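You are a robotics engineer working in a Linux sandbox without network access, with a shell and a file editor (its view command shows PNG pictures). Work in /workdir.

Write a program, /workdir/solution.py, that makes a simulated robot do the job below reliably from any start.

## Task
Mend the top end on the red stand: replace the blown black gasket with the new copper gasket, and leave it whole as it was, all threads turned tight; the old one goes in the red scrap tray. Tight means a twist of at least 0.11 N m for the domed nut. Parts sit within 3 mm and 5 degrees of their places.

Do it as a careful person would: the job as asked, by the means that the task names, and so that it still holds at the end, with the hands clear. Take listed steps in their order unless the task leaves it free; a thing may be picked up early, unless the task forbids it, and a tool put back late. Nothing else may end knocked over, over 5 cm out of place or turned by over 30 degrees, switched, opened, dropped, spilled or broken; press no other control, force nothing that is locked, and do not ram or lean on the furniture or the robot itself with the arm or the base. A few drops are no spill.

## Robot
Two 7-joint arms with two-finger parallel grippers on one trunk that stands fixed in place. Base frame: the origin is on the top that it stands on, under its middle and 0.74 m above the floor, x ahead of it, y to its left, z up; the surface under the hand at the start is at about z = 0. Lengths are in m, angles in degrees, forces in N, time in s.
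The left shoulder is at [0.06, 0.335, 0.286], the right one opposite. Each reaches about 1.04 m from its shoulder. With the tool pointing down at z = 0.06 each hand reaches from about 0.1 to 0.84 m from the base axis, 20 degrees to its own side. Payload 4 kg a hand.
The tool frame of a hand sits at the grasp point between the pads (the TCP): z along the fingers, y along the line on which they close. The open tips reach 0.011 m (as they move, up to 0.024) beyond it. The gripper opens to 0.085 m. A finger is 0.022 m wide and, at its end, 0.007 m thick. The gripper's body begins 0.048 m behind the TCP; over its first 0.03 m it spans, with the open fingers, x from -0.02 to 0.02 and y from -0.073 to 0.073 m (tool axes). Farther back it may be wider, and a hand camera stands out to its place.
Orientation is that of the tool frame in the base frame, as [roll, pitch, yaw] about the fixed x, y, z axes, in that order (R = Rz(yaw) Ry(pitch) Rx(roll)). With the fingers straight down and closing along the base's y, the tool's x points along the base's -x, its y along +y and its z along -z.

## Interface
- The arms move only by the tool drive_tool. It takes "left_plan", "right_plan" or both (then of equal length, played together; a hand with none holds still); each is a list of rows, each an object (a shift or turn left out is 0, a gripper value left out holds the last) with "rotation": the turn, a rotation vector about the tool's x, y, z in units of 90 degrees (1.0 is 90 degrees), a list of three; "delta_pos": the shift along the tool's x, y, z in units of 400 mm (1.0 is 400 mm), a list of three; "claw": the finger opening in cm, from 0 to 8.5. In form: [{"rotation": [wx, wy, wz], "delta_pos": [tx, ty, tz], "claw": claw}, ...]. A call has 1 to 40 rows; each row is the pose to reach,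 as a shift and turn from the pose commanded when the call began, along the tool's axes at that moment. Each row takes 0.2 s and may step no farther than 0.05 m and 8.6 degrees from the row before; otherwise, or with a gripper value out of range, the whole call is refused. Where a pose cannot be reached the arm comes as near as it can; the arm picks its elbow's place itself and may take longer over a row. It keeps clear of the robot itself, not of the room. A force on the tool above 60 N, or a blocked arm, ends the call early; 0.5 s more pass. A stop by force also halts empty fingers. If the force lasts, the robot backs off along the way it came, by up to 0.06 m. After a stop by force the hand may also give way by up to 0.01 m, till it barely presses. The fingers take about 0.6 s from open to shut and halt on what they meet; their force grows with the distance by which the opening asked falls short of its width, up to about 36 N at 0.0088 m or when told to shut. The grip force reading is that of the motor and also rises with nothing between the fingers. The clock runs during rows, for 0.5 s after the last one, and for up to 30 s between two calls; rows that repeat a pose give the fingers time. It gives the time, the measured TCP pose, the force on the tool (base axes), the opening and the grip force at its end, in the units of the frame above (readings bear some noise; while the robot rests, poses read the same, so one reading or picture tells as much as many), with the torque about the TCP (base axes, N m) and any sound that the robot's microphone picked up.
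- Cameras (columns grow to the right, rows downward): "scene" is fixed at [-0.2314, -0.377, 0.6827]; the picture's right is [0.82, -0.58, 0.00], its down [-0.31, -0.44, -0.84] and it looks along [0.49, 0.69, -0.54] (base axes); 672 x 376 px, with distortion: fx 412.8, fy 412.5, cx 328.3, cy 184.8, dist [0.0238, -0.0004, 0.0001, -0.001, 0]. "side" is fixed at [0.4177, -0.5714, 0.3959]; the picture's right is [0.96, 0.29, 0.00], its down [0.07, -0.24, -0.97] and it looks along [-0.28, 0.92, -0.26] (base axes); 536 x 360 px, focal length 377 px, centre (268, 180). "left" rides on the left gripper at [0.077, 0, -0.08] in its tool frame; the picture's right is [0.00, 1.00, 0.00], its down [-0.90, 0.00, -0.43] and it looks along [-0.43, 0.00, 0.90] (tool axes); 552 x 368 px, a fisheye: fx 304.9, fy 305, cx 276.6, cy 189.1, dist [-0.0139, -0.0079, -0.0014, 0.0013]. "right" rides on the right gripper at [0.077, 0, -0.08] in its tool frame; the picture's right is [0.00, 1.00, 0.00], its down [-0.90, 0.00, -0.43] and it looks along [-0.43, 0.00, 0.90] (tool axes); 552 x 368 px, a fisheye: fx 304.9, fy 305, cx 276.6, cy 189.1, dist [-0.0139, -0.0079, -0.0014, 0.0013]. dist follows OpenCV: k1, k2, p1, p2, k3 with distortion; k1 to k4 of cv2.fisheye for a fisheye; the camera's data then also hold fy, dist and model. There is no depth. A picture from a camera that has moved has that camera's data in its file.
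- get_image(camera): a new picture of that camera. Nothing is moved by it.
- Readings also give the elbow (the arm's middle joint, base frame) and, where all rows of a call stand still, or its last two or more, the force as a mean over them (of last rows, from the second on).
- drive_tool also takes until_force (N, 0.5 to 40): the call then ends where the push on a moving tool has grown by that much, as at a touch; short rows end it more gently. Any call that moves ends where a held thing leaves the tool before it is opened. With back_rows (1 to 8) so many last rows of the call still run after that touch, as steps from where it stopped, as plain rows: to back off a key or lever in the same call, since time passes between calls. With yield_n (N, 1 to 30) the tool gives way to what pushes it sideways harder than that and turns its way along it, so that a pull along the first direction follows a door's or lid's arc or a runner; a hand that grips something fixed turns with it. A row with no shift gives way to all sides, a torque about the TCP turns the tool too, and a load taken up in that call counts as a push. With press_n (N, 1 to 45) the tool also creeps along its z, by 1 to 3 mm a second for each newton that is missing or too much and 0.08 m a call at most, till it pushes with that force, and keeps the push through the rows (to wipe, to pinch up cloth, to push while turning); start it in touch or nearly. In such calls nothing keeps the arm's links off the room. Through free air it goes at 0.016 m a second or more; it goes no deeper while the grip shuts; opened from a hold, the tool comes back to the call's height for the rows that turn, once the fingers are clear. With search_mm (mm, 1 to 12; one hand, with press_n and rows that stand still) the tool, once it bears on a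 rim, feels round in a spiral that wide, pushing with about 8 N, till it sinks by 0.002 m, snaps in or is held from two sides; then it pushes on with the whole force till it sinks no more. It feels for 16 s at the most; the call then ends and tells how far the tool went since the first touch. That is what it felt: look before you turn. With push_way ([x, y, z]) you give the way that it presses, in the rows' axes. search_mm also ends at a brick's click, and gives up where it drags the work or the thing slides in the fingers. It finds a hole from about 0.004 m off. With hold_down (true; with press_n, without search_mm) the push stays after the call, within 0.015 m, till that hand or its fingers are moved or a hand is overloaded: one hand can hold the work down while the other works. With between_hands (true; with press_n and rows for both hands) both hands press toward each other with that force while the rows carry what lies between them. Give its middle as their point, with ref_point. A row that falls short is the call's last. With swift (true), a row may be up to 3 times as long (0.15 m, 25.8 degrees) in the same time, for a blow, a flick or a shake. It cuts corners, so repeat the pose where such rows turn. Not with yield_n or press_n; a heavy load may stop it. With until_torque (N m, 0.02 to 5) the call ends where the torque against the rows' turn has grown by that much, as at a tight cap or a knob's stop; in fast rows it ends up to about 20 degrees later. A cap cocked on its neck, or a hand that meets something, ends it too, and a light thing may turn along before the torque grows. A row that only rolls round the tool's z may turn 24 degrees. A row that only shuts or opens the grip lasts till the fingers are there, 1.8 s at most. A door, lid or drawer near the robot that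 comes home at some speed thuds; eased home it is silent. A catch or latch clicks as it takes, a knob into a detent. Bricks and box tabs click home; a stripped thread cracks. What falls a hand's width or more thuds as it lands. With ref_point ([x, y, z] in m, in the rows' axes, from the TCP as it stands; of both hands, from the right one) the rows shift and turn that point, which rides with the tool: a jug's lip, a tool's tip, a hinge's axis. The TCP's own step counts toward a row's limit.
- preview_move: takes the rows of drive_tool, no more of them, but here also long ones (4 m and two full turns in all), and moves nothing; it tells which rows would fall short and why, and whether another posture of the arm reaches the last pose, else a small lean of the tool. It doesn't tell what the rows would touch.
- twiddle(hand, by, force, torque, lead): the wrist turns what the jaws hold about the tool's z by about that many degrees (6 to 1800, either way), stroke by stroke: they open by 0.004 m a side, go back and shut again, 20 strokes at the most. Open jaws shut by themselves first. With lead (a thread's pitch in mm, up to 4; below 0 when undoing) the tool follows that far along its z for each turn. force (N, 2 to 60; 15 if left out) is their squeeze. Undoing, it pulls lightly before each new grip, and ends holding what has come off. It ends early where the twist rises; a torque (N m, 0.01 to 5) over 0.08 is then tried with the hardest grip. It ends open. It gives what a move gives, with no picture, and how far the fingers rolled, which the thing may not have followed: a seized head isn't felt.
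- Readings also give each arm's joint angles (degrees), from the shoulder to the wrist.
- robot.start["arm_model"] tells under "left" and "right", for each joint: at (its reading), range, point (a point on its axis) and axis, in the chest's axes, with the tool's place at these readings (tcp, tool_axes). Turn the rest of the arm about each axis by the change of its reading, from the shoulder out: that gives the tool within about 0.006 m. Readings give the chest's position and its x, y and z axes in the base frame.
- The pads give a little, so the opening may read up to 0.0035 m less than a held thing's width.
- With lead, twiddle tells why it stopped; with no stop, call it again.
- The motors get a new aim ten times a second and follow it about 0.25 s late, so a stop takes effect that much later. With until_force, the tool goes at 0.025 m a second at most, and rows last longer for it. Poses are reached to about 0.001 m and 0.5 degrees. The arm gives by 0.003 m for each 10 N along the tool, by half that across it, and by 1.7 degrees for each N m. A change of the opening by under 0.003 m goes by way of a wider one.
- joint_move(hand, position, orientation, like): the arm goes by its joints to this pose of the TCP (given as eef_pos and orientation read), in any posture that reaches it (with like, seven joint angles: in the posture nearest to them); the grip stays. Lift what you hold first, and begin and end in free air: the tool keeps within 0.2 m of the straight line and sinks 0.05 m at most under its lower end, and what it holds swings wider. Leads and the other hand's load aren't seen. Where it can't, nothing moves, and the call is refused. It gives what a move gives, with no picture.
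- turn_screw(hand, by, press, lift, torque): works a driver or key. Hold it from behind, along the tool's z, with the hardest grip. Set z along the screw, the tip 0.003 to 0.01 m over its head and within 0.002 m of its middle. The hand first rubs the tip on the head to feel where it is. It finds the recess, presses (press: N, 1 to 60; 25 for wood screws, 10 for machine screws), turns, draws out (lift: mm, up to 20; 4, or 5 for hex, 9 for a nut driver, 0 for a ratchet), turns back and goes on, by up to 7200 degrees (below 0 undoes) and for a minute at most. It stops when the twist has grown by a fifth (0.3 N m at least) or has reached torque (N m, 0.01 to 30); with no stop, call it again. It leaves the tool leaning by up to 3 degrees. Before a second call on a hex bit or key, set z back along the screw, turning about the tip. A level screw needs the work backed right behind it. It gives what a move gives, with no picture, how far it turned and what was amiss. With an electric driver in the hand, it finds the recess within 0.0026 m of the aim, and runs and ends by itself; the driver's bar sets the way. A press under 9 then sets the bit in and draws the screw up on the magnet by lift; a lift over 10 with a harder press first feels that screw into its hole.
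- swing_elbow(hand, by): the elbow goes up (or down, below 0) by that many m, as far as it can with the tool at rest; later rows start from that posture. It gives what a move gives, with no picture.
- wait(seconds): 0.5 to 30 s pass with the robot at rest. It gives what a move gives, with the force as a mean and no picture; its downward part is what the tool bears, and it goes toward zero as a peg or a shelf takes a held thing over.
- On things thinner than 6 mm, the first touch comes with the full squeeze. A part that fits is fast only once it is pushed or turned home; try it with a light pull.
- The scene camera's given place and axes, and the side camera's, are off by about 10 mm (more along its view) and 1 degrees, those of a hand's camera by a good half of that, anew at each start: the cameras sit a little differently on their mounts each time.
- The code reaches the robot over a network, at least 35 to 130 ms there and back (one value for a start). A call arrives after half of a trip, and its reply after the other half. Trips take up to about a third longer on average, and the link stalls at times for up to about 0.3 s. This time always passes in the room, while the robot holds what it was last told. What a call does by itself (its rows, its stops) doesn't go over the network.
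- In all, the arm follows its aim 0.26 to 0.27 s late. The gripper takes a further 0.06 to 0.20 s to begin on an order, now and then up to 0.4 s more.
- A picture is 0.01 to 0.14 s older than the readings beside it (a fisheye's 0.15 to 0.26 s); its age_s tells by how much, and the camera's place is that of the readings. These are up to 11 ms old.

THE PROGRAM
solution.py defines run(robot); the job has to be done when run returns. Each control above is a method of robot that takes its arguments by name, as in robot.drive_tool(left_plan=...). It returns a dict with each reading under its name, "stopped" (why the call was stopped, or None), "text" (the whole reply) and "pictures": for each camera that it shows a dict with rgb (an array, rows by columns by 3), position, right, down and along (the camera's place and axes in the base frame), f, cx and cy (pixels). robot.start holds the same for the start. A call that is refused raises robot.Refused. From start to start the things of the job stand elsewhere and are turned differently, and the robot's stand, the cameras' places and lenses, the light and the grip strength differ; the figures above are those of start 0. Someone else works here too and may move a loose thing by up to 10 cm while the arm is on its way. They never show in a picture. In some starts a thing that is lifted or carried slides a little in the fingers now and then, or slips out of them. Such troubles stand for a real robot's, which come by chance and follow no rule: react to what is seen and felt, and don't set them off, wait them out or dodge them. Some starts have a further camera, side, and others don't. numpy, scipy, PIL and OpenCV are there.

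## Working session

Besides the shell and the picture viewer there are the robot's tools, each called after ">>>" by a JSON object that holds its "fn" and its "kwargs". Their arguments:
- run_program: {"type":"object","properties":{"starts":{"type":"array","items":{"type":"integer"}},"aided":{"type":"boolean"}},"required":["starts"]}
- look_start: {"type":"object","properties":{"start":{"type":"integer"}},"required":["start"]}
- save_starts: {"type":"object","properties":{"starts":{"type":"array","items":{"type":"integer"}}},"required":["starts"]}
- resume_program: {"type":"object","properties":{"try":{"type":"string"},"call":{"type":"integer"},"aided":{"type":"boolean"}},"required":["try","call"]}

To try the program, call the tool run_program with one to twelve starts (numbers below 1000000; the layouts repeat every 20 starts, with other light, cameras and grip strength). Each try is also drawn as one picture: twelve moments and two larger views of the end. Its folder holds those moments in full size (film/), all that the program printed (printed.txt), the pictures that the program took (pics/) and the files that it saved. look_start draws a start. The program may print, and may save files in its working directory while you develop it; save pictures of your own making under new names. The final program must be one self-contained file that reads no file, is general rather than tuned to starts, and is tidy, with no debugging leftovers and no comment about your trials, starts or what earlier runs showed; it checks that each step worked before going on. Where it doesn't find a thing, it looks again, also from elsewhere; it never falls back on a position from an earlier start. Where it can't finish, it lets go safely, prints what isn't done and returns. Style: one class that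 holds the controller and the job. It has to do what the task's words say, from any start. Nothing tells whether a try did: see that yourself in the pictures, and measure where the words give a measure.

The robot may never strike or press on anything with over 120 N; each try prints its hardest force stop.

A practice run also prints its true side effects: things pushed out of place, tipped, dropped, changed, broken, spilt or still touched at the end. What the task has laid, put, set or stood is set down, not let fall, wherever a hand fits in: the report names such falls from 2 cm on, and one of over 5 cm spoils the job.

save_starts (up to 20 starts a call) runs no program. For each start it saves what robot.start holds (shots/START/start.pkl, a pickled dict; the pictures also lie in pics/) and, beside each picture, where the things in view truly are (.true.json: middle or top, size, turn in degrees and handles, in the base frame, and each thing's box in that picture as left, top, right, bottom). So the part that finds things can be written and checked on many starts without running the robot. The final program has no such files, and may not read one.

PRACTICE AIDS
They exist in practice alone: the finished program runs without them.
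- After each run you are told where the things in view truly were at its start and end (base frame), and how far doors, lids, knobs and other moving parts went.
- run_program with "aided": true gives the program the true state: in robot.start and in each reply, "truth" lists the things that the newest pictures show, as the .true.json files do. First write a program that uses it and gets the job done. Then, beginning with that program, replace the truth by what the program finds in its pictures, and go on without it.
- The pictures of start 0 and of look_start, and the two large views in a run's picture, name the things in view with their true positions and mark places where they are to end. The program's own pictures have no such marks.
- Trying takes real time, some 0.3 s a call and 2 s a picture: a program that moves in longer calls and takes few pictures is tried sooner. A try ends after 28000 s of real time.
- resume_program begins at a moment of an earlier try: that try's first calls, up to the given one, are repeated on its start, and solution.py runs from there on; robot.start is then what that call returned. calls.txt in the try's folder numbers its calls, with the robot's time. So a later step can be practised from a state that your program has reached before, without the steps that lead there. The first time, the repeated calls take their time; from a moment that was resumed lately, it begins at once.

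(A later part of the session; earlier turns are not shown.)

```bash
cd /workdir; sed -n 1110,1445p dev/job.py
```

```text
        for turned in np.arange(stroke, 3300, stroke):
            end = level(nut['stud'], max(THREAD_START - PITCH * turned / 360, NUT_SEAT) + NUT_GRIP)
            self.drive(way)
            if not self.drive(self.line(self.here(), (end - up(0.0006), nut['low'], 0)), until_torque=0.1):
                turned -= self.heading - nut['low']
                if turned > 1800 or self.tighten(nut) >= TORQUE_ENOUGH:
                    return turned
            if not self.holds(NUT_WIDTH) or turned - stroke < 600 <= turned and self.comes_off(nut):
                return 0
            way = self.regrip(end, nut['high'])
        return 0

    def tighten(self, nut):
        """Turns the gripped nut on in small steps until the twist is reached or the jaws begin to give.

        Gives the highest twist that lasted for three steps."""
        place, twists, narrowest = level(nut['stud'], self.place[2]), [], self.opening()
        for _ in range(36):
            if self.heading - 4 < nut['low']:
                self.drive(self.regrip(place, self.heading + 60))
            self.drive([(place, self.heading - 4, 0, None)] * 2)
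            twists.append(self.reading['right_moment'][2])
            narrowest = min(narrowest, self.opening())
            giving = narrowest < NUT_WIDTH + 0.0005 and self.opening() > narrowest + 0.001
            if len(twists) >= 3 and (np.mean(twists[-3:]) > TORQUE_AIM or giving):
                break
        nut['flats'] = self.heading + 12
        return float(np.convolve(twists, np.ones(3) / 3, 'valid').max()) if self.holds(NUT_WIDTH) else 0.0

    def put_on_nut(self, nut):
        for _ in range(2 * ATTEMPTS):
            if not self.fetch_nut(nut):
                continue
            turned = self.start_nut(nut) and self.run_down(nut)
            if turned > 1800:
                self.drive(self.regrip(level(nut['stud'], NUT_SEAT + NUT_GRIP), self.heading))
                self.tighten(nut)
                self.release()
                del nut['place']
                return
            if self.holds(NUT_WIDTH) and apart(self.place, nut['stud']) < 0.004 and not self.comes_off(nut):
                self.unscrew(nut, self.tool()[0][2] - NUT_GRIP - 0.001)
            self.park_nut(nut)
        raise RuntimeError(f'{nut["name"]} does not go onto its stud')

    def put_on_nuts(self):
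        for nut in self.nuts:
            if 'place' in nut:
                self.put_on_nut(nut)

    def check_nuts(self):
        """Goes over all nuts crosswise once more, now that the head is drawn down, and measures their twist."""
        for nut in self.nuts:
            for _ in range(3):
                self.travel(level(nut['stud'], 0.225), nut['high'] - (nut['high'] - nut['flats']) % 60, opening=NUT_OPEN)
                self.feel(level(nut['stud'], NUT_SEAT + NUT_GRIP), 8)
                self.grip(0.0)
                twist = self.tighten(nut)
                self.release()
                if twist >= TORQUE_ENOUGH:
                    print(f'{nut["name"]} is tight: {twist:.2f} N m')
                    break
            else:
                raise RuntimeError(f'{nut["name"]} bears only {twist:.2f} N m')

    # ---------------------------------------------------------------- head and gaskets

    @staticmethod
    def head_headings(pose):
        return bearing(pose[1][:, 1]) + np.array([0, 180])

    def grasps(self, model, pose):
        """Yields the hand's poses that can take the part, the best first."""
        if model is HEAD:
            for heading in self.head_headings(pose):
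                yield placed(pose, HEAD_GRIP), heading, 0
            return
        heading, tab = bearing(pose[1][:, 0]) + 90, placed(pose, TAB_GRIP)
        if tab[2] < 0.012:    # lying flat, it is caught between the corners of the pads
            corner = level(placed(pose, (0, -0.058, 0)), np.clip(tab[2], 0.002, 0.004) - 0.007)
            for lean in (15, 20, 10):
                yield corner - tool_axes(heading, lean) @ (-0.011, 0, tip_reach(TAB_WIDTH)), heading, lean
            return
        for lean in (15, 10, 5, 0):
            yield tab - PINCH * tool_axes(heading, lean)[:, 2], heading, lean

    def approach(self, model):
        """Hovers over the part's grip, having seen the part from there or else from afar. Gives its pose and the grasp."""
        seen_from_afar = False
        for _ in range(ATTEMPTS):
            self.untwist()
            pose = self.poses[model['name']]
            hand = self.first_reachable(self.grasps(model, pose))
            over = hand and self.first_reachable(
                (level(hand[0], max(hand[0][2] + lift, 0.22 if apart(hand[0], self.engine[0]) < 0.1 else 0)), *hand[1:])
                for lift in (0.085, 0.055))
            if over:
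                self.travel(*over, opening=HEAD_OPEN if model is HEAD else TAB_OPEN)
                if seen_from_afar:
                    return pose, hand
            seen = self.find(model, *([self.look()] if over else []))
            if over and np.linalg.norm(seen[0] - pose[0]) < 0.012:
                seen_from_afar = apart(self.place, hand[0]) > 0.001
                hand = not seen_from_afar and self.first_reachable(self.grasps(model, seen))
                if hand and abs(hand[1] - self.heading) < 7:
                    return seen, hand
        raise RuntimeError(f'the {model["name"]} is out of reach')

    def take(self, model, pose, hand):
        """Grips the part below the hovering hand and lifts it clear. False if it is not in the fingers then."""
        width, force, leeway = (HEAD_WIDTH, 15, 0.007) if model is HEAD else (TAB_WIDTH, 6, 0.012)
        self.move(level(hand[0], self.place[2]), *hand[1:])
        self.settle()
        touched = self.feel(hand[0], force / 2 + 1)
        if touched and self.place[2] > hand[0][2] + leeway:
            self.move(self.place + up(0.05))
            return False
        if model is OLD_GASKET and self.seated(pose, GASKET_SEAT):
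            close = self.best_fit(self.look(), model, [self.gasket_seat], 'xyZ')
            if close and apart(close[0], self.engine[0]) < 0.002:
                self.gasket_seat = pose = close
        flat = touched and model is not HEAD
        if flat:    # pressed down and squeezed gently at first, or the pads would ride up over the tab
            self.move(self.place - up(0.002))
        self.grip(width - 0.003 if flat else 0.0)
        self.note_held(model, pose)
        if flat or self.holds(width):
            self.feel(self.place + up(0.012), 10 + force)
        if flat:
            self.grip(0.0)
        if self.holds(width) and apart(pose[0], self.engine[0]) < 0.03:
            if model is HEAD and self.seated(self.poses[OLD_GASKET['name']], GASKET_SEAT):
                self.leave_gasket()
            clear = self.place + up(STUD_TOP + 0.014 - self.held_pose()[0][2] + 0.07 * np.sin(np.radians(tilt(pose))))
            for _ in range(ATTEMPTS):
                if not self.feel(clear, force) or not self.holds(width):
                    break
        if self.holds(width) and self.see_held() and (apart(pose[0], self.engine[0]) > 0.03
                                                      or self.held_pose()[0][2] > STUD_TOP + 0.004):
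            return True
        self.put_down()
        return False

    def leave_gasket(self):
        """Raises the held head most of the way up the studs. If the old gasket comes along, starts over."""
        low, heading = self.place, self.heading
        rim = placed(self.gasket_seat, GASKET_RIM)
        for _ in range(ATTEMPTS):
            self.feel(low + up(0.06), 15)
            view = self.look()
            shown = self.project(view, rim[self.visible(view, rim)])
            if not self.holds(HEAD_WIDTH) or not len(shown) or np.median(self.sample(view, shown[None])) < DARK:
                return
            self.feel(low - up(0.014), 8)
            self.feel(low - up(0.008), 25)
            rubs = (0.002, 0, 0), (-0.002, 0, 0), (0, 0.002, 0), (0, -0.002, 0), (0, 0, 3), (0, 0, -3), (0, 0, 0)
            self.drive([(self.place + (x, y, 0), heading + angle, 0, None) for x, y, angle in rubs for _ in range(3)])

    def seated(self, pose, height):
        return (np.linalg.norm(pose[0] - self.engine[0] - up(height)) < 0.003
                and Rotation.from_matrix(pose[1] @ self.engine[1].T).magnitude() < np.radians(4))

    def lower_onto_studs(self, seat, width, force):
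        """Threads the held part over the studs and lets go of it on its seat. False if it did not get there."""
        hand = self.first_reachable([self.hand_for((level(seat[0], STUD_TOP + 0.016), seat[1]))])
        if not hand or not self.travel(*hand):
            return False
        for attempt in range(2 * ATTEMPTS):
            if not self.holds(width) or not self.see_held():
                return False
            place, heading, lean = self.hand_for(seat)
            height = self.held_pose()[0][2] - seat[0][2]
            if height < 0.003:
                self.release()
                return True
            self.move(place + up(height + (0.002 if attempt else -0.003)), heading, lean)
            if not attempt:
                self.settle()
            self.feel(place - up(0.004), force + attempt / 2)
            if self.holds(width) and attempt % 2 and self.held_pose()[0][2] > STUD_TOP - 0.006:
                self.drive([(*self.here(), None)] * 3, press_n=5, search_mm=4)
                self.feel(level(self.place, place[2] - 0.004), force)
        return False

    def park_head(self):
        need = {**HEAD_ROOM, 'height': self.hang()}
        if not (self.holds(HEAD_WIDTH) and self.set_down(HEAD['name'], self.engine[0], need, [self.heading], self.lean, 8)):
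            self.put_down()

    def take_off_head(self):
        for _ in range(2 * ATTEMPTS):
            pose, hand = self.approach(HEAD)
            if pose[0][2] < 0.01:
                self.taken[HEAD['name']] = pose[0], HEAD_ROOM['radius']
                return
            if self.take(HEAD, pose, hand):
                self.park_head()
        raise RuntimeError('the head does not come off')

    def straighten_carrier(self, pose):
        """Looks whether the rocker carrier has shifted on the head below the hand. If so, sets it right and gives True."""
        view = self.look()
        casting, carrier = self.spot_piece(view, CASTING, pose), self.spot_piece(view, CARRIER, pose)
        if not (casting and carrier) or apart(placed(casting, STUD_PLACES), placed(carrier, STUD_PLACES)).max() < 0.003:
            return False
        print('The rocker carrier has shifted on the head: setting it right.')
        heading = self.heading + wrap(bearing(carrier[1][:, 1]) - self.heading, 180)
        grip = carrier[0] + turn('z', heading) @ CARRIER_GRIP
        self.move(level(grip, self.place[2]), heading)
        self.settle()
        if not self.feel(grip, 6):
            self.grip(0.0)
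            self.note_held(CARRIER, carrier)
            self.feel(self.place + up(0.008), 10)
            if self.holds(HEAD_WIDTH) and self.see_held():
                place, heading, lean = self.hand_for(casting)
                self.move(place + up(0.008), heading, lean, step=0.004)
                self.settle()
        self.put_down()
        self.poses[HEAD['name']] = casting
        return True

    def put_on_head(self):
        for _ in range(2 * ATTEMPTS):
            pose, hand = self.approach(HEAD)
            if self.seated(pose, HEAD_SEAT):
                self.taken.pop(HEAD['name'], None)
                return
            if pose[0][2] < 0.01 and self.straighten_carrier(pose):
                continue
            if self.take(HEAD, pose, hand) and not self.lower_onto_studs(raised(self.engine, HEAD_SEAT), HEAD_WIDTH, 8):
                self.move(level(self.place, max(self.place[2], STUD_TOP + 0.014 + self.hang())), step=0.01)
                self.park_head()
        raise RuntimeError('the head does not go onto its seat')

    def lay_in_tray(self):
        """Lays the held gasket flat in the tray, whichever way round the arm can. False if it is not let go there."""
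        for attempt in range(ATTEMPTS):
            tray = self.find(TRAY) if attempt else self.poses[TRAY['name']]
            if not self.holds(TAB_WIDTH) or not self.see_held():
                return False
            ways = sorted((tray[1], tray[1] @ turn('z', 180)), key=lambda axes: -axes[:, 1] @ self.engine[1][:, 1])
            goals = [self.hand_for((level(tray[0], TRAY_FLOOR) + axes @ (0, 0.019, 0), axes)) for axes in ways]
            hand = self.first_reachable((place, heading, min(lean, most)) for most in (30, 8) for place, heading, lean in goals)
            if not hand:
                raise RuntimeError('the scrap tray is out of reach')
            if not self.travel(hand[0] + up(0.04), *hand[1:]):
                return False
            still = self.best_fit(self.look(), TRAY, [tray], 'xyZ')
            if still and apart(still[0], tray[0]) < 0.008:
                self.feel(hand[0] - up(0.003), 3)
                if not self.see_held():
                    return False
                if self.in_tray(self.held_pose()):
                    self.release()
                    return True
        return False

    def in_tray(self, pose):
        outline = placed(pose, OLD_GASKET['points'])
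        return self.within_tray(outline).min() > 0 and np.abs(outline[:, 2]).max() < 0.02

    def scrap_old_gasket(self):
        for _ in range(2 * ATTEMPTS):
            pose, hand = self.approach(OLD_GASKET)
            if not self.take(OLD_GASKET, pose, hand):
                continue
            if not self.lay_in_tray():
                self.put_down()
            self.move(level(self.place, max(self.place[2], 0.2)))
            view = self.look()
            self.find(TRAY, view)
            if self.in_tray(self.find(OLD_GASKET, view)):
                return
        raise RuntimeError('the old gasket does not get into the tray')

    def put_on_new_gasket(self):
        for _ in range(2 * ATTEMPTS):
            pose, hand = self.approach(NEW_GASKET)
            if self.seated(pose, GASKET_SEAT):
                return
            if self.take(NEW_GASKET, pose, hand) and not self.lower_onto_studs(self.gasket_seat, TAB_WIDTH, 3):
                self.put_down()
        raise RuntimeError('the new gasket does not go onto its seat')

    def inspect(self):
        """A last look from above, with the hand clear: the head on its seat, the old gasket in the tray."""
        self.move(level(self.place, 0.3))
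        for view in self.look_around(self.engine[0]):
            pose = self.best_fit(view, ENGINE, [self.engine], 'xyzZ')
            if pose and self.seated(pose, 0):
                self.find(TRAY, view)
                if not self.in_tray(self.find(OLD_GASKET, view)):
                    self.scrap_old_gasket()
                return
        raise RuntimeError('the top end does not look whole')

    # ---------------------------------------------------------------- the job

    def repair(self):
        steps = [('find the parts', self.survey),
                 ('take off the nuts', self.take_off_nuts),
                 ('lift off the head', self.take_off_head),
                 ('put the old gasket in the scrap tray', self.scrap_old_gasket),
                 ('lay the new gasket', self.put_on_new_gasket),
                 ('put the head back', self.put_on_head),
                 ('screw on the nuts', self.put_on_nuts),
                 ('check that the nuts are tight', self.check_nuts),
                 ('inspect the work', self.inspect)]
        for done, (name, step) in enumerate(steps):
            if not any(self.attempt(name, step) for _ in range(3)):
                print(f'Stopped. Not done: {", ".join(name for name, _ in steps[done:])}.')
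                return
        print('The top end is mended.')

    def attempt(self, name, step):
        """Takes up a step where it stands. If it fails, lets go safely, draws the hand clear and gives False."""
        try:
            step()
            return True
        except (RuntimeError, self.robot.Refused) as trouble:
            print(f'Could not {name}: {trouble}.')
        try:
            self.adopt_measured_pose()
            self.put_down()
            self.go_home()
        except (RuntimeError, self.robot.Refused) as trouble:
            print(f'The hand could not be drawn clear: {trouble}.')
        return False


def run(robot):
    TopEndRepair(robot).repair()
```

```bash
cd /workdir; cp dev/job.py dev/job_v13.py; cp dev/job.py solution.py; python -m pyflakes solution.py 2>&1 | head; python -m py_compile solution.py && echo compiled; awk 'length>130' solution.py | wc -l; grep -rn "mean force" tries 2>/dev/null | head -3; ls
```

```text
python3.13: No module named pyflakes
compiled
0
__pycache__
dev
layouts.txt
pics
runs
shots
solution.py
start0
```

```bash
cd /workdir; grep -rn "mean force" runs/04[45]* 2>/dev/null | head -5 | cut -c1-400
```

```text
runs/045_start122/printed.txt:1:{'stopped': None, 't': 200.2, 'right_eef_pos': [0.2162, 0.0841, 0.2395], 'right_orientation': [-179.9, 0.0, -1.9], 'right_contact_force': [1.2, -0.8, -0.4], 'right_mean force': [-0.06, 0.15, 0.01], 'right_moment': [-0.01, 0.03, 0.01], 'right_opening': 0.0, 'right_grasp_force': 17.7, 'right_joint angles': [49.7, 24.4, -28.2, 91.6, 12.2, 67.0, -82.4], 'right_elbow': [
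runs/045_start122/printed.txt:2:{'right_contact_force': [-0.8, 0.0, -0.5], 'right_mean force': [0.09, -0.05, 0.04], 'right_grasp_force': 17.5}
runs/045_start122/printed.txt:3:{'right_contact_force': [0.4, -0.5, 0.0], 'right_mean force': [0.08, -0.15, -0.13], 'right_grasp_force': 17.5}
runs/045_start122/printed.txt:4:{'right_contact_force': [0.2, 0.3, 0.1], 'right_mean force': [0.03, 0.02, 0.07], 'right_grasp_force': 18.3}
runs/045_start122/printed.txt:5:{'right_contact_force': [0.0, 0.4, 0.2], 'right_mean force': [-0.08, -0.06, 0.01], 'right_grasp_force': 17.8}
```

>>> {"fn": "run_program", "kwargs": {"starts": [197,198,199,200,201,202,203,204,205,206,207,208]}}

```text
start 197: the program ran to its end; ended at 1181 s after 503 calls; force stops 0; side effects: none; picture: runs/046_start197/film.png
truly, at the start (base frame, m): new copper gasket middle [0.306, -0.109, 0.021], turned -101.0 degrees; finned cylinder head middle [0.184, 0.109, 0.129], turned -90.0 degrees; camshaft middle [0.185, 0.115, 0.151], turned -90.0 degrees; rocker carrier middle [0.185, 0.105, 0.162], turned -90.0 degrees; domed nut middle [0.161, 0.134, 0.182], turned -90.0 degrees; domed nut middle [0.209, 0.134, 0.182], turned -90.0 degrees; domed nut middle [0.161, 0.076, 0.182], turned -90.0 degrees; domed nut middle [0.209, 0.076, 0.182], turned -90.0 degrees; blown black gasket middle [0.185, 0.095, 0.097], turned -90.0 degrees; scrap tray top [0.172, -0.085, 0.004], turned -90.0 degrees; top end leaflet middle [0.496, 0.034, 0.133], turned -87.0 degrees; folded grey shorts middle [0.342, 0.612, 0.024], turned 1.0 degrees; steel parts pan middle [0.315, 0.28, 0.008], turned -90.0 degrees; folded grey shorts middle [0.356, 0.605, 0.008], turned -1.0 degrees; wooden gasket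 rest middle [0.309, -0.094, 0.01], turned -101.0 degrees
truly, at the end (base frame, m): new copper gasket middle [0.186, 0.094, 0.097], turned -90.0 degrees; finned cylinder head middle [0.185, 0.109, 0.129], turned -90.0 degrees; camshaft middle [0.185, 0.116, 0.151], turned -90.0 degrees; rocker carrier middle [0.185, 0.105, 0.162], turned -91.0 degrees; domed nut middle [0.161, 0.134, 0.182], turned 142.0 degrees; domed nut middle [0.209, 0.134, 0.182], turned 136.0 degrees; domed nut middle [0.161, 0.076, 0.182], turned 139.0 degrees; domed nut middle [0.209, 0.076, 0.182], turned 134.0 degrees; blown black gasket middle [0.174, -0.093, 0.005], turned 90.0 degrees; scrap tray top [0.172, -0.085, 0.004], turned -90.0 degrees; red scrap tray middle [0.172, -0.085, 0.012], turned -90.0 degrees; steel parts pan middle [0.315, 0.28, 0.008], turned -90.0 degrees; wooden gasket rest middle [0.309, -0.094, 0.01], turned -101.0 degrees; beige shorts middle [0.037, 0.611, 0.028], its own corners (two of the hem, then the upper outer ends) [[-0.037, 0.603, 0.001], [0.053, 0.704, 0.002], [0.003, 0.661, 0.023], [0.137, 0.65, 0.001]], the middle of its top edge [0.099, 0.665, 0.017], 20% lying open; top end leaflet middle [0.496, 0.034, 0.133], turned -87.0 degrees
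nut 1 is tight: 0.20 N m
nut 2 is tight: 0.18 N m
nut 3 is tight: 0.16 N m
nut 4 is tight: 0.21 N m
The top end is mended.

start 198: the program ran to its end; ended at 1235 s after 527 calls; force stops 0; side effects: none; picture: runs/046_start198/film.png
truly, at the start (base frame, m): new copper gasket middle [0.306, -0.068, 0.021], turned -86.0 degrees; finned cylinder head middle [0.184, 0.108, 0.129], turned -90.0 degrees; camshaft middle [0.185, 0.115, 0.151], turned -90.0 degrees; rocker carrier middle [0.185, 0.105, 0.162], turned -90.0 degrees; domed nut middle [0.161, 0.134, 0.182], turned -90.0 degrees; domed nut middle [0.209, 0.134, 0.182], turned -90.0 degrees; domed nut middle [0.161, 0.076, 0.182], turned -90.0 degrees; domed nut middle [0.209, 0.076, 0.182], turned -90.0 degrees; blown black gasket middle [0.185, 0.095, 0.097], turned -90.0 degrees; scrap tray top [0.172, -0.085, 0.004], turned -90.0 degrees; top end leaflet middle [0.49, 0.128, 0.133], turned -93.0 degrees; wooden gasket rest middle [0.305, -0.052, 0.01], turned -86.0 degrees; ramp plate middle [0.35, -0.25, 0.007], turned -90.0 degrees; red scrap tray middle [0.172, -0.085, 0.012], turned -90.0 degrees; steel parts pan middle [0.315, 0.28, 0.008], turned -90.0 degrees; black starter ratchet middle [0.25, -0.25, 0.005], turned -90.0 degrees
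truly, at the end (base frame, m): new copper gasket middle [0.185, 0.095, 0.097], turned -90.0 degrees; finned cylinder head middle [0.185, 0.108, 0.129], turned -90.0 degrees; camshaft middle [0.186, 0.114, 0.151], turned -90.0 degrees; rocker carrier middle [0.184, 0.105, 0.162], turned -90.0 degrees; domed nut middle [0.161, 0.134, 0.182], turned 134.0 degrees; domed nut middle [0.209, 0.134, 0.182], turned 134.0 degrees; domed nut middle [0.161, 0.076, 0.182], turned 141.0 degrees; domed nut middle [0.209, 0.076, 0.182], turned 134.0 degrees; blown black gasket middle [0.172, -0.092, 0.005], turned 90.0 degrees; scrap tray top [0.172, -0.085, 0.004], turned -90.0 degrees; red scrap tray middle [0.172, -0.085, 0.012], turned -90.0 degrees; wooden gasket rest middle [0.305, -0.052, 0.01], turned -86.0 degrees; steel parts pan middle [0.315, 0.28, 0.008], turned -90.0 degrees; top end leaflet middle [0.49, 0.128, 0.133], turned -93.0 degrees; beige shorts middle [0.038, 0.611, 0.028], its own corners (two of the hem, then the upper outer ends) [[-0.037, 0.603, 0.001], [0.053, 0.704, 0.002], [0.003, 0.661, 0.023], [0.137, 0.65, 0.001]], the middle of its top edge [0.099, 0.665, 0.017], 20% lying open
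nut 1 is tight: 0.19 N m
nut 2 is tight: 0.18 N m
nut 3 is tight: 0.16 N m
nut 4 is tight: 0.17 N m
The top end is mended.

start 199: the program ran to its end; ended at 1206 s after 503 calls; force stops 0; side effects: none; picture: runs/046_start199/film.png
truly, at the start (base frame, m): new copper gasket middle [0.389, -0.083, 0.021], turned -73.0 degrees; finned cylinder head middle [0.234, 0.109, 0.129], turned -90.0 degrees; camshaft middle [0.235, 0.115, 0.151], turned -90.0 degrees; rocker carrier middle [0.235, 0.105, 0.162], turned -90.0 degrees; domed nut middle [0.211, 0.134, 0.182], turned -90.0 degrees; domed nut middle [0.259, 0.134, 0.182], turned -90.0 degrees; domed nut middle [0.211, 0.076, 0.182], turned -90.0 degrees; domed nut middle [0.259, 0.076, 0.182], turned -90.0 degrees; blown black gasket middle [0.235, 0.095, 0.097], turned -90.0 degrees; scrap tray top [0.222, -0.085, 0.004], turned -90.0 degrees; top end leaflet middle [0.554, 0.035, 0.133], turned -90.0 degrees; wooden gasket rest middle [0.384, -0.068, 0.01], turned -73.0 degrees; red scrap tray middle [0.222, -0.085, 0.012], turned -90.0 degrees; ramp plate middle [0.4, -0.25, 0.007], turned -90.0 degrees; black starter ratchet middle [0.3, -0.25, 0.005], turned -90.0 degrees; long steel sleeve middle [0.225, -0.255, 0.02], turned -90.0 degrees
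truly, at the end (base frame, m): new copper gasket middle [0.235, 0.095, 0.097], turned -90.0 degrees; finned cylinder head middle [0.234, 0.109, 0.129], turned -90.0 degrees; camshaft middle [0.235, 0.116, 0.151], turned -90.0 degrees; rocker carrier middle [0.235, 0.106, 0.162], turned -90.0 degrees; domed nut middle [0.211, 0.134, 0.182], turned 134.0 degrees; domed nut middle [0.259, 0.134, 0.182], turned 122.0 degrees; domed nut middle [0.211, 0.076, 0.182], turned 126.0 degrees; domed nut middle [0.259, 0.076, 0.182], turned 120.0 degrees; blown black gasket middle [0.221, -0.094, 0.005], turned 90.0 degrees; scrap tray top [0.222, -0.085, 0.004], turned -90.0 degrees; red scrap tray middle [0.222, -0.085, 0.012], turned -90.0 degrees; steel parts pan middle [0.365, 0.28, 0.008], turned -90.0 degrees; wooden gasket rest middle [0.384, -0.068, 0.01], turned -73.0 degrees; beige shorts middle [0.087, 0.611, 0.028], its own corners (two of the hem, then the upper outer ends) [[0.013, 0.603, 0.001], [0.103, 0.704, 0.002], [0.053, 0.661, 0.023], [0.187, 0.65, 0.001]], the middle of its top edge [0.149, 0.665, 0.017], 20% lying open; top end leaflet middle [0.554, 0.035, 0.133], turned -90.0 degrees
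nut 1 is tight: 0.26 N m
nut 2 is tight: 0.23 N m
nut 3 is tight: 0.28 N m
nut 4 is tight: 0.21 N m
The top end is mended.

start 200: the program ran to its end; ended at 1242 s after 528 calls; force stops 0; side effects: none; picture: runs/046_start200/film.png
truly, at the start (base frame, m): new copper gasket middle [0.328, 0.023, 0.021], turned -78.0 degrees; finned cylinder head middle [0.184, 0.209, 0.129], turned -90.0 degrees; camshaft middle [0.185, 0.215, 0.151], turned -90.0 degrees; rocker carrier middle [0.185, 0.205, 0.162], turned -90.0 degrees; domed nut middle [0.161, 0.234, 0.182], turned -90.0 degrees; domed nut middle [0.209, 0.234, 0.182], turned -90.0 degrees; domed nut middle [0.161, 0.176, 0.182], turned -90.0 degrees; domed nut middle [0.209, 0.176, 0.182], turned -90.0 degrees; blown black gasket middle [0.185, 0.195, 0.097], turned -90.0 degrees; scrap tray top [0.172, 0.015, 0.004], turned -90.0 degrees; top end leaflet middle [0.511, 0.147, 0.133], turned -94.0 degrees; wooden gasket rest middle [0.325, 0.039, 0.01], turned -78.0 degrees; ramp plate middle [0.35, -0.15, 0.007], turned -90.0 degrees
truly, at the end (base frame, m): new copper gasket middle [0.185, 0.195, 0.097], turned -90.0 degrees; finned cylinder head middle [0.185, 0.208, 0.129], turned -90.0 degrees; camshaft middle [0.186, 0.215, 0.151], turned -90.0 degrees; rocker carrier middle [0.184, 0.205, 0.162], turned -90.0 degrees; domed nut middle [0.161, 0.234, 0.182], turned -99.0 degrees; domed nut middle [0.209, 0.234, 0.182], turned 130.0 degrees; domed nut middle [0.161, 0.176, 0.182], turned 135.0 degrees; domed nut middle [0.209, 0.176, 0.182], turned 128.0 degrees; blown black gasket middle [0.17, 0.025, 0.005], turned -91.0 degrees; scrap tray top [0.172, 0.015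, 0.004], turned -90.0 degrees; red scrap tray middle [0.172, 0.015, 0.012], turned -90.0 degrees; wooden gasket rest middle [0.325, 0.039, 0.01], turned -78.0 degrees; steel parts pan middle [0.315, 0.38, 0.008], turned -90.0 degrees; beige shorts middle [0.037, 0.711, 0.028], its own corners (two of the hem, then the upper outer ends) [[-0.037, 0.703, 0.001], [0.053, 0.804, 0.002], [0.003, 0.761, 0.023], [0.137, 0.75, 0.001]], the middle of its top edge [0.099, 0.765, 0.017], 20% lying open; top end leaflet middle [0.511, 0.147, 0.133], turned -94.0 degrees
nut 1 is tight: 0.26 N m
nut 2 is tight: 0.22 N m
nut 3 is tight: 0.26 N m
nut 4 is tight: 0.24 N m
The top end is mended.

start 201: the program ran to its end; ended at 1220 s after 509 calls; force stops 0; side effects: none; picture: runs/046_start201/film.png
truly, at the start (base frame, m): new copper gasket middle [0.415, -0.07, 0.021], turned -90.0 degrees; finned cylinder head middle [0.284, 0.109, 0.129], turned -90.0 degrees; camshaft middle [0.285, 0.115, 0.151], turned -90.0 degrees; rocker carrier middle [0.285, 0.105, 0.162], turned -90.0 degrees; domed nut middle [0.261, 0.134, 0.182], turned -90.0 degrees; domed nut middle [0.309, 0.134, 0.182], turned -90.0 degrees; domed nut middle [0.261, 0.076, 0.182], turned -90.0 degrees; domed nut middle [0.309, 0.076, 0.182], turned -90.0 degrees; blown black gasket middle [0.285, 0.095, 0.097], turned -90.0 degrees; scrap tray top [0.281, -0.058, 0.004], turned -99.0 degrees; wooden gasket rest middle [0.415, -0.055, 0.01], turned -90.0 degrees; red scrap tray middle [0.281, -0.058, 0.012], turned -99.0 degrees; top end leaflet middle [0.596, 0.035, 0.133], turned -86.0 degrees; black starter ratchet middle [0.35, -0.25, 0.005], turned -90.0 degrees;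 long steel sleeve middle [0.275, -0.255, 0.02], turned -90.0 degrees; ramp plate middle [0.45, -0.25, 0.007], turned -90.0 degrees
truly, at the end (base frame, m): new copper gasket middle [0.284, 0.094, 0.097], turned -90.0 degrees; finned cylinder head middle [0.285, 0.108, 0.129], turned -90.0 degrees; camshaft middle [0.286, 0.115, 0.151], turned -90.0 degrees; rocker carrier middle [0.284, 0.105, 0.162], turned -90.0 degrees; domed nut middle [0.261, 0.134, 0.182], turned 132.0 degrees; domed nut middle [0.309, 0.134, 0.182], turned 124.0 degrees; domed nut middle [0.261, 0.076, 0.182], turned 129.0 degrees; domed nut middle [0.309, 0.076, 0.182], turned 123.0 degrees; blown black gasket middle [0.281, -0.049, 0.005], turned -99.0 degrees; scrap tray top [0.281, -0.058, 0.004], turned -99.0 degrees; red scrap tray middle [0.281, -0.058, 0.012], turned -99.0 degrees; wooden gasket rest middle [0.415, -0.055, 0.01], turned -90.0 degrees; steel parts pan middle [0.415, 0.28, 0.008], turned -90.0 degrees; beige shorts middle [0.137, 0.611, 0.028], its own corners (two of the hem, then the upper outer ends) [[0.063, 0.603, 0.001], [0.153, 0.704, 0.002], [0.103, 0.661, 0.023], [0.237, 0.65, 0.001]], the middle of its top edge [0.199, 0.665, 0.017], 20% lying open; top end leaflet middle [0.596, 0.035, 0.133], turned -86.0 degrees
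nut 1 is tight: 0.19 N m
nut 2 is tight: 0.21 N m
nut 3 is tight: 0.20 N m
nut 4 is tight: 0.20 N m
The top end is mended.

start 202: the program ran to its end; ended at 1200 s after 502 calls; force stops 0; side effects: none; picture: runs/046_start202/film.png
truly, at the start (base frame, m): new copper gasket middle [0.308, 0.114, 0.021], turned -104.0 degrees; finned cylinder head middle [0.184, 0.208, 0.129], turned -90.0 degrees; camshaft middle [0.185, 0.215, 0.151], turned -90.0 degrees; rocker carrier middle [0.185, 0.205, 0.162], turned -90.0 degrees; domed nut middle [0.161, 0.234, 0.182], turned -90.0 degrees; domed nut middle [0.209, 0.234, 0.182], turned -90.0 degrees; domed nut middle [0.161, 0.176, 0.182], turned -90.0 degrees; domed nut middle [0.209, 0.176, 0.182], turned -90.0 degrees; blown black gasket middle [0.185, 0.195, 0.097], turned -90.0 degrees; scrap tray top [0.172, 0.015, 0.004], turned -90.0 degrees; top end leaflet middle [0.503, 0.215, 0.133], turned -95.0 degrees; wooden gasket rest middle [0.312, 0.129, 0.01], turned -104.0 degrees; ramp plate middle [0.35, -0.15, 0.007], turned -90.0 degrees; steel parts pan middle [0.315, 0.38, 0.008], turned -90.0 degrees; red scrap tray middle [0.172, 0.015, 0.012], turned -90.0 degrees
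truly, at the end (base frame, m): new copper gasket middle [0.185, 0.195, 0.097], turned -90.0 degrees; finned cylinder head middle [0.184, 0.208, 0.129], turned -90.0 degrees; camshaft middle [0.185, 0.214, 0.151], turned -90.0 degrees; rocker carrier middle [0.184, 0.205, 0.162], turned -90.0 degrees; domed nut middle [0.161, 0.234, 0.182], turned -94.0 degrees; domed nut middle [0.209, 0.234, 0.182], turned 138.0 degrees; domed nut middle [0.161, 0.176, 0.182], turned 141.0 degrees; domed nut middle [0.209, 0.176, 0.182], turned 137.0 degrees; blown black gasket middle [0.171, 0.024, 0.005], turned -91.0 degrees; scrap tray top [0.172, 0.015, 0.004], turned -90.0 degrees; wooden gasket rest middle [0.312, 0.129, 0.01], turned -104.0 degrees; red scrap tray middle [0.172, 0.015, 0.012], turned -90.0 degrees; steel parts pan middle [0.315, 0.38, 0.008], turned -90.0 degrees; beige shorts middle [0.038, 0.711, 0.028], its own corners (two of the hem, then the upper outer ends) [[-0.037, 0.703, 0.001], [0.053, 0.804, 0.002], [0.003, 0.761, 0.023], [0.137, 0.75, 0.001]], the middle of its top edge [0.099, 0.765, 0.017], 20% lying open; top end leaflet middle [0.503, 0.215, 0.133], turned -95.0 degrees
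nut 1 is tight: 0.18 N m
nut 2 is tight: 0.21 N m
nut 3 is tight: 0.20 N m
nut 4 is tight: 0.18 N m
The top end is mended.

start 203: the program ran to its end; ended at 1225 s after 540 calls; force stops 0; side effects: none; picture: runs/046_start203/film.png
truly, at the start (base frame, m): new copper gasket middle [0.423, 0.018, 0.021], turned -80.0 degrees; finned cylinder head middle [0.284, 0.108, 0.129], turned -90.0 degrees; camshaft middle [0.285, 0.115, 0.151], turned -90.0 degrees; rocker carrier middle [0.285, 0.105, 0.162], turned -90.0 degrees; domed nut middle [0.261, 0.134, 0.182], turned -90.0 degrees; domed nut middle [0.309, 0.134, 0.182], turned -90.0 degrees; domed nut middle [0.261, 0.076, 0.182], turned -90.0 degrees; domed nut middle [0.309, 0.076, 0.182], turned -90.0 degrees; blown black gasket middle [0.285, 0.095, 0.097], turned -90.0 degrees; scrap tray top [0.272, -0.085, 0.004], turned -90.0 degrees; red scrap tray middle [0.272, -0.085, 0.012], turned -90.0 degrees; wooden gasket rest middle [0.421, 0.034, 0.01], turned -80.0 degrees; long steel sleeve middle [0.275, -0.255, 0.02], turned -90.0 degrees; black starter ratchet middle [0.35, -0.25, 0.005], turned -90.0 degrees; top end leaflet middle [0.61, 0.064, 0.133], turned -86.0 degrees; ramp plate middle [0.45, -0.25, 0.007], turned -90.0 degrees
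truly, at the end (base frame, m): new copper gasket middle [0.284, 0.094, 0.097], turned -91.0 degrees; finned cylinder head middle [0.284, 0.108, 0.129], turned -90.0 degrees; camshaft middle [0.285, 0.114, 0.151], turned -90.0 degrees; rocker carrier middle [0.284, 0.105, 0.162], turned -90.0 degrees; domed nut middle [0.261, 0.134, 0.182], turned 117.0 degrees; domed nut middle [0.309, 0.134, 0.182], turned 127.0 degrees; domed nut middle [0.261, 0.076, 0.182], turned 129.0 degrees; domed nut middle [0.309, 0.076, 0.182], turned 125.0 degrees; blown black gasket middle [0.274, -0.077, 0.005], turned -90.0 degrees; scrap tray top [0.272, -0.085, 0.004], turned -90.0 degrees; wooden gasket rest middle [0.421, 0.034, 0.01], turned -80.0 degrees; steel parts pan middle [0.415, 0.28, 0.008], turned -90.0 degrees; red scrap tray middle [0.272, -0.085, 0.012], turned -90.0 degrees; beige shorts middle [0.138, 0.611, 0.028], its own corners (two of the hem, then the upper outer ends) [[0.063, 0.603, 0.001], [0.153, 0.704, 0.002], [0.103, 0.661, 0.023], [0.237, 0.65, 0.001]], the middle of its top edge [0.199, 0.665, 0.017], 20% lying open; top end leaflet middle [0.61, 0.064, 0.133], turned -86.0 degrees
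nut 1 is tight: 0.14 N m
nut 2 is tight: 0.16 N m
nut 3 is tight: 0.17 N m
nut 4 is tight: 0.17 N m
The top end is mended.

start 204: the program ran to its end; ended at 1207 s after 521 calls; force stops 0; side effects: none; picture: runs/046_start204/film.png
truly, at the start (base frame, m): new copper gasket middle [0.313, -0.055, 0.021], turned -88.0 degrees; finned cylinder head middle [0.184, 0.108, 0.129], turned -90.0 degrees; camshaft middle [0.185, 0.115, 0.151], turned -90.0 degrees; rocker carrier middle [0.185, 0.105, 0.162], turned -90.0 degrees; domed nut middle [0.161, 0.134, 0.182], turned -90.0 degrees; domed nut middle [0.209, 0.134, 0.182], turned -90.0 degrees; domed nut middle [0.161, 0.076, 0.182], turned -90.0 degrees; domed nut middle [0.209, 0.076, 0.182], turned -90.0 degrees; blown black gasket middle [0.185, 0.095, 0.097], turned -90.0 degrees; scrap tray top [0.172, -0.085, 0.004], turned -90.0 degrees; top end leaflet middle [0.501, 0.054, 0.133], turned -85.0 degrees; steel parts pan middle [0.315, 0.28, 0.008], turned -90.0 degrees; wooden gasket rest middle [0.313, -0.039, 0.01], turned -88.0 degrees
truly, at the end (base frame, m): new copper gasket middle [0.185, 0.095, 0.097], turned -91.0 degrees; finned cylinder head middle [0.185, 0.109, 0.129], turned -90.0 degrees; camshaft middle [0.186, 0.115, 0.151], turned -90.0 degrees; rocker carrier middle [0.184, 0.105, 0.162], turned -90.0 degrees; domed nut middle [0.161, 0.134, 0.182], turned 136.0 degrees; domed nut middle [0.209, 0.134, 0.182], turned 127.0 degrees; domed nut middle [0.161, 0.076, 0.182], turned 132.0 degrees; domed nut middle [0.209, 0.076, 0.182], turned 126.0 degrees; blown black gasket middle [0.171, -0.091, 0.005], turned 90.0 degrees; scrap tray top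 [0.172, -0.085, 0.004], turned -90.0 degrees; red scrap tray middle [0.172, -0.085, 0.012], turned -90.0 degrees; wooden gasket rest middle [0.313, -0.039, 0.01], turned -88.0 degrees; steel parts pan middle [0.315, 0.28, 0.008], turned -90.0 degrees; beige shorts middle [0.038, 0.611, 0.028], its own corners (two of the hem, then the upper outer ends) [[-0.037, 0.603, 0.001], [0.053, 0.704, 0.002], [0.003, 0.661, 0.023], [0.137, 0.65, 0.001]], the middle of its top edge [0.099, 0.665, 0.017], 20% lying open; top end leaflet middle [0.501, 0.054, 0.133], turned -85.0 degrees
nut 1 is tight: 0.27 N m
nut 2 is tight: 0.20 N m
nut 3 is tight: 0.26 N m
nut 4 is tight: 0.24 N m
The top end is mended.

start 205: the program ran to its end; ended at 1212 s after 505 calls; force stops 0; side effects: none; picture: runs/046_start205/film.png
truly, at the start (base frame, m): new copper gasket middle [0.326, 0.077, 0.021], turned -89.0 degrees; finned cylinder head middle [0.184, 0.208, 0.129], turned -90.0 degrees; camshaft middle [0.185, 0.215, 0.151], turned -90.0 degrees; rocker carrier middle [0.185, 0.205, 0.162], turned -90.0 degrees; domed nut middle [0.161, 0.234, 0.182], turned -90.0 degrees; domed nut middle [0.209, 0.234, 0.182], turned -90.0 degrees; domed nut middle [0.161, 0.176, 0.182], turned -90.0 degrees; domed nut middle [0.209, 0.176, 0.182], turned -90.0 degrees; blown black gasket middle [0.185, 0.195, 0.097], turned -90.0 degrees; scrap tray top [0.172, 0.015, 0.004], turned -90.0 degrees; top end leaflet middle [0.514, 0.249, 0.133], turned -86.0 degrees; steel parts pan middle [0.315, 0.38, 0.008], turned -90.0 degrees; wooden gasket rest middle [0.325, 0.092, 0.01], turned -89.0 degrees; folded grey shorts middle [0.342, 0.711, 0.024], turned 1.0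 degrees; folded grey shorts middle [0.356, 0.704, 0.008], turned -1.0 degrees; red scrap tray middle [0.172, 0.015, 0.012], turned -90.0 degrees
truly, at the end (base frame, m): new copper gasket middle [0.185, 0.194, 0.097], turned -90.0 degrees; finned cylinder head middle [0.184, 0.209, 0.129], turned -90.0 degrees; camshaft middle [0.185, 0.215, 0.151], turned -90.0 degrees; rocker carrier middle [0.184, 0.205, 0.162], turned -90.0 degrees; domed nut middle [0.161, 0.234, 0.182], turned -99.0 degrees; domed nut middle [0.209, 0.234, 0.182], turned 132.0 degrees; domed nut middle [0.161, 0.176, 0.182], turned 136.0 degrees; domed nut middle [0.209, 0.176, 0.182], turned 130.0 degrees; blown black gasket middle [0.174, 0.023, 0.005], turned -90.0 degrees; scrap tray top [0.172, 0.015, 0.004], turned -90.0 degrees; red scrap tray middle [0.172, 0.015, 0.012], turned -90.0 degrees; wooden gasket rest middle [0.325, 0.092, 0.01], turned -89.0 degrees; steel parts pan middle [0.315, 0.38, 0.008], turned -90.0 degrees; beige shorts middle [0.038, 0.711, 0.028], its own corners (two of the hem, then the upper outer ends) [[-0.037, 0.703, 0.001], [0.053, 0.804, 0.002], [0.003, 0.761, 0.023], [0.137, 0.75, 0.001]], the middle of its top edge [0.099, 0.765, 0.017], 20% lying open; top end leaflet middle [0.514, 0.249, 0.133], turned -86.0 degrees
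nut 1 is tight: 0.26 N m
nut 2 is tight: 0.24 N m
nut 3 is tight: 0.24 N m
nut 4 is tight: 0.24 N m
The top end is mended.

start 206: the program ran to its end; ended at 1193 s after 510 calls; force stops 0; side effects: none; picture: runs/046_start206/film.png
truly, at the start (base frame, m): new copper gasket middle [0.318, 0.024, 0.021], turned -97.0 degrees; finned cylinder head middle [0.184, 0.158, 0.129], turned -90.0 degrees; camshaft middle [0.185, 0.165, 0.151], turned -90.0 degrees; rocker carrier middle [0.185, 0.155, 0.162], turned -90.0 degrees; domed nut middle [0.161, 0.184, 0.182], turned -90.0 degrees; domed nut middle [0.209, 0.184, 0.182], turned -90.0 degrees; domed nut middle [0.161, 0.126, 0.182], turned -90.0 degrees; domed nut middle [0.209, 0.126, 0.182], turned -90.0 degrees; blown black gasket middle [0.185, 0.145, 0.097], turned -90.0 degrees; scrap tray top [0.172, -0.035, 0.004], turned -90.0 degrees; wooden gasket rest middle [0.32, 0.04, 0.01], turned -97.0 degrees; top end leaflet middle [0.496, 0.204, 0.133], turned -94.0 degrees; red scrap tray middle [0.172, -0.035, 0.012], turned -90.0 degrees; ramp plate middle [0.35, -0.2, 0.007], turned -90.0 degrees; black starter ratchet middle [0.25, -0.2, 0.005], turned -90.0 degrees; long steel sleeve middle [0.175, -0.205, 0.02], turned -90.0 degrees
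truly, at the end (base frame, m): new copper gasket middle [0.185, 0.144, 0.097], turned -90.0 degrees; finned cylinder head middle [0.184, 0.159, 0.129], turned -90.0 degrees; camshaft middle [0.185, 0.165, 0.151], turned -90.0 degrees; rocker carrier middle [0.184, 0.155, 0.162], turned -90.0 degrees; domed nut middle [0.161, 0.184, 0.182], turned 120.0 degrees; domed nut middle [0.209, 0.184, 0.182], turned 110.0 degrees; domed nut middle [0.161, 0.126, 0.182], turned 134.0 degrees; domed nut middle [0.209, 0.126, 0.182], turned 129.0 degrees; blown black gasket middle [0.172, -0.041, 0.005], turned 90.0 degrees; scrap tray top [0.172, -0.035, 0.004], turned -90.0 degrees; red scrap tray middle [0.172, -0.035, 0.012], turned -90.0 degrees; wooden gasket rest middle [0.32, 0.04, 0.01], turned -97.0 degrees; steel parts pan middle [0.315, 0.33, 0.008], turned -90.0 degrees; beige shorts middle [0.038, 0.661, 0.028], its own corners (two of the hem, then the upper outer ends) [[-0.037, 0.653, 0.001], [0.053, 0.754, 0.002], [0.003, 0.711, 0.023], [0.137, 0.7, 0.001]], the middle of its top edge [0.099, 0.715, 0.017], 20% lying open; top end leaflet middle [0.496, 0.204, 0.133], turned -94.0 degrees
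nut 1 is tight: 0.23 N m
nut 2 is tight: 0.23 N m
nut 3 is tight: 0.25 N m
nut 4 is tight: 0.22 N m
The top end is mended.

start 207: the program ran to its end; ended at 1235 s after 522 calls; force stops 0; side effects: none; picture: runs/046_start207/film.png
truly, at the start (base frame, m): new copper gasket middle [0.412, 0.085, 0.021], turned -90.0 degrees; finned cylinder head middle [0.284, 0.208, 0.129], turned -90.0 degrees; camshaft middle [0.285, 0.215, 0.151], turned -90.0 degrees; rocker carrier middle [0.285, 0.205, 0.162], turned -90.0 degrees; domed nut middle [0.261, 0.234, 0.182], turned -90.0 degrees; domed nut middle [0.309, 0.234, 0.182], turned -90.0 degrees; domed nut middle [0.261, 0.176, 0.182], turned -90.0 degrees; domed nut middle [0.309, 0.176, 0.182], turned -90.0 degrees; blown black gasket middle [0.285, 0.195, 0.097], turned -90.0 degrees; scrap tray top [0.272, 0.015, 0.004], turned -90.0 degrees
truly, at the end (base frame, m): new copper gasket middle [0.286, 0.195, 0.097], turned -90.0 degrees; finned cylinder head middle [0.285, 0.208, 0.129], turned -90.0 degrees; camshaft middle [0.286, 0.215, 0.151], turned -90.0 degrees; rocker carrier middle [0.284, 0.205, 0.162], turned -90.0 degrees; domed nut middle [0.261, 0.234, 0.182], turned 133.0 degrees; domed nut middle [0.309, 0.234, 0.182], turned 126.0 degrees; domed nut middle [0.261, 0.176, 0.182], turned 128.0 degrees; domed nut middle [0.309, 0.176, 0.182], turned 122.0 degrees; blown black gasket middle [0.275, 0.022, 0.005], turned -90.0 degrees; scrap tray top [0.272, 0.015, 0.004], turned -90.0 degrees; wooden gasket rest middle [0.412, 0.1, 0.01], turned -90.0 degrees; red scrap tray middle [0.272, 0.015, 0.012], turned -90.0 degrees; steel parts pan middle [0.415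, 0.38, 0.008], turned -90.0 degrees; top end leaflet middle [0.585, 0.192, 0.133], turned -91.0 degrees; beige shorts middle [0.138, 0.711, 0.028], its own corners (two of the hem, then the upper outer ends) [[0.063, 0.703, 0.001], [0.153, 0.804, 0.002], [0.103, 0.761, 0.023], [0.237, 0.75, 0.001]], the middle of its top edge [0.199, 0.765, 0.017], 20% lying open
nut 1 is tight: 0.22 N m
nut 2 is tight: 0.23 N m
nut 3 is tight: 0.20 N m
nut 4 is tight: 0.22 N m
The top end is mended.

start 208: the program ran to its end; ended at 1362 s after 610 calls; force stops 0; side effects: none; picture: runs/046_start208/film.png
truly, at the start (base frame, m): new copper gasket middle [0.315, 0.127, 0.021], turned -95.0 degrees; finned cylinder head middle [0.184, 0.258, 0.129], turned -90.0 degrees; camshaft middle [0.185, 0.265, 0.151], turned -90.0 degrees; rocker carrier middle [0.185, 0.255, 0.162], turned -90.0 degrees; domed nut middle [0.161, 0.284, 0.182], turned -90.0 degrees; domed nut middle [0.209, 0.284, 0.182], turned -90.0 degrees; domed nut middle [0.161, 0.226, 0.182], turned -90.0 degrees; domed nut middle [0.209, 0.226, 0.182], turned -90.0 degrees; blown black gasket middle [0.185, 0.245, 0.097], turned -90.0 degrees; scrap tray top [0.172, 0.065, 0.004], turned -90.0 degrees; top end leaflet middle [0.498, 0.256, 0.133], turned -89.0 degrees
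truly, at the end (base frame, m): new copper gasket middle [0.185, 0.246, 0.097], turned -90.0 degrees; finned cylinder head middle [0.184, 0.258, 0.129], turned -90.0 degrees; camshaft middle [0.185, 0.264, 0.151], turned -90.0 degrees; rocker carrier middle [0.184, 0.255, 0.162], turned -90.0 degrees; domed nut middle [0.161, 0.284, 0.182], turned -122.0 degrees; domed nut middle [0.209, 0.284, 0.182], turned 131.0 degrees; domed nut middle [0.161, 0.226, 0.182], turned -103.0 degrees; domed nut middle [0.209, 0.226, 0.182], turned 130.0 degrees; blown black gasket middle [0.17, 0.075, 0.005], turned -89.0 degrees; scrap tray top [0.172, 0.065, 0.004], turned -90.0 degrees; wooden gasket rest middle [0.317, 0.142, 0.01], turned -95.0 degrees; steel parts pan middle [0.315, 0.43, 0.008], turned -90.0 degrees; top end leaflet middle [0.498, 0.256, 0.133], turned -89.0 degrees; red scrap tray middle [0.172, 0.065, 0.012], turned -90.0 degrees; beige shorts middle [0.038, 0.761, 0.028], its own corners (two of the hem, then the upper outer ends) [[-0.037, 0.753, 0.001], [0.053, 0.854, 0.002], [0.003, 0.811, 0.023], [0.137, 0.8, 0.001]], the middle of its top edge [0.099, 0.815, 0.017], 20% lying open
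nut 1 is tight: 0.25 N m
nut 2 is tight: 0.25 N m
nut 3 is tight: 0.26 N m
nut 4 is tight: 0.26 N m
The top end is mended.
```

```bash
cd /workdir; ls runs/046_start208 runs/046_start208/film; ls runs/046_start208/pics | tail -8; head -c 1500 runs/046_start208/calls.txt; cat runs/046_start208/printed.txt
```

```text
runs/046_start208:
calls.txt
film
film.png
pics
printed.txt
solution.py

runs/046_start208/film:
00_0s.png
01_48s.png
02_92s.png
03_163s.png
04_237s.png
05_336s.png
06_426s.png
07_598s.png
08_832s.png
09_1082s.png
10_1200s.png
11_1362s.png
403_right.json
403_right.png
512_right.json
512_right.png
560_right.json
560_right.png
663_right.json
663_right.png
1 15.5 s joint_move
2 15.6 s preview_move
3 15.6 s preview_move
4 18.2 s drive_tool
5 18.3 s get_image
6 21.8 s joint_move
7 21.8 s preview_move
8 21.8 s preview_move
9 24.6 s drive_tool
10 24.7 s get_image
11 24.7 s preview_move
12 24.8 s preview_move
13 28.1 s drive_tool
14 28.2 s get_image
15 28.2 s preview_move
16 28.3 s preview_move
17 31.6 s drive_tool
18 31.7 s get_image
19 31.8 s preview_move
20 31.8 s preview_move
21 34.2 s drive_tool
22 34.2 s get_image
23 34.3 s preview_move
24 34.4 s preview_move
25 38.1 s drive_tool
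26 38.2 s get_image
27 42.4 s preview_move
28 42.5 s preview_move
29 42.5 s preview_move
30 46.5 s drive_tool
31 47.3 s drive_tool
32 48.0 s drive_tool
33 48.1 s preview_move
34 48.1 s preview_move
35 49.2 s drive_tool
36 51.4 s drive_tool
37 57.8 s drive_tool
38 69.2 s drive_tool
39 80.2 s drive_tool
40 91.6 s drive_tool
41 103.2 s drive_tool
42 115.7 s drive_tool
43 116.8 s drive_tool
44 127.7 s drive_tool
45 128.8 s drive_tool
46 139.7 s drive_tool
47 140.9 s drive_tool
48 141.1 s preview_move
49 141.1 s preview_move
50 146.9 s drive_tool
51 147.6 s drive_tool
52 148.4 s drive_tool
53 151.0 s drive_tool
54 152.4 s drive_tool
55 152.4 s preview_move
56 152.4 s preview_move
57 154.2 s drive_tool
58 155.0 s drive_tool
59 155.0 s get_image
60 155.3 s preview_move
61 155.3 s preview_move
62 162.9 s drive_tool
63 163.7 s drive_tool
64 164.4 s drive_tool
65 164.5 s preview_move
66 164.6 s preview_move
67 165.3 s drive_tool
68 167.5 s drive_tool
69 170.1 snut 1 is tight: 0.25 N m
nut 2 is tight: 0.25 N m
nut 3 is tight: 0.26 N m
nut 4 is tight: 0.26 N m
The top end is mended.
```

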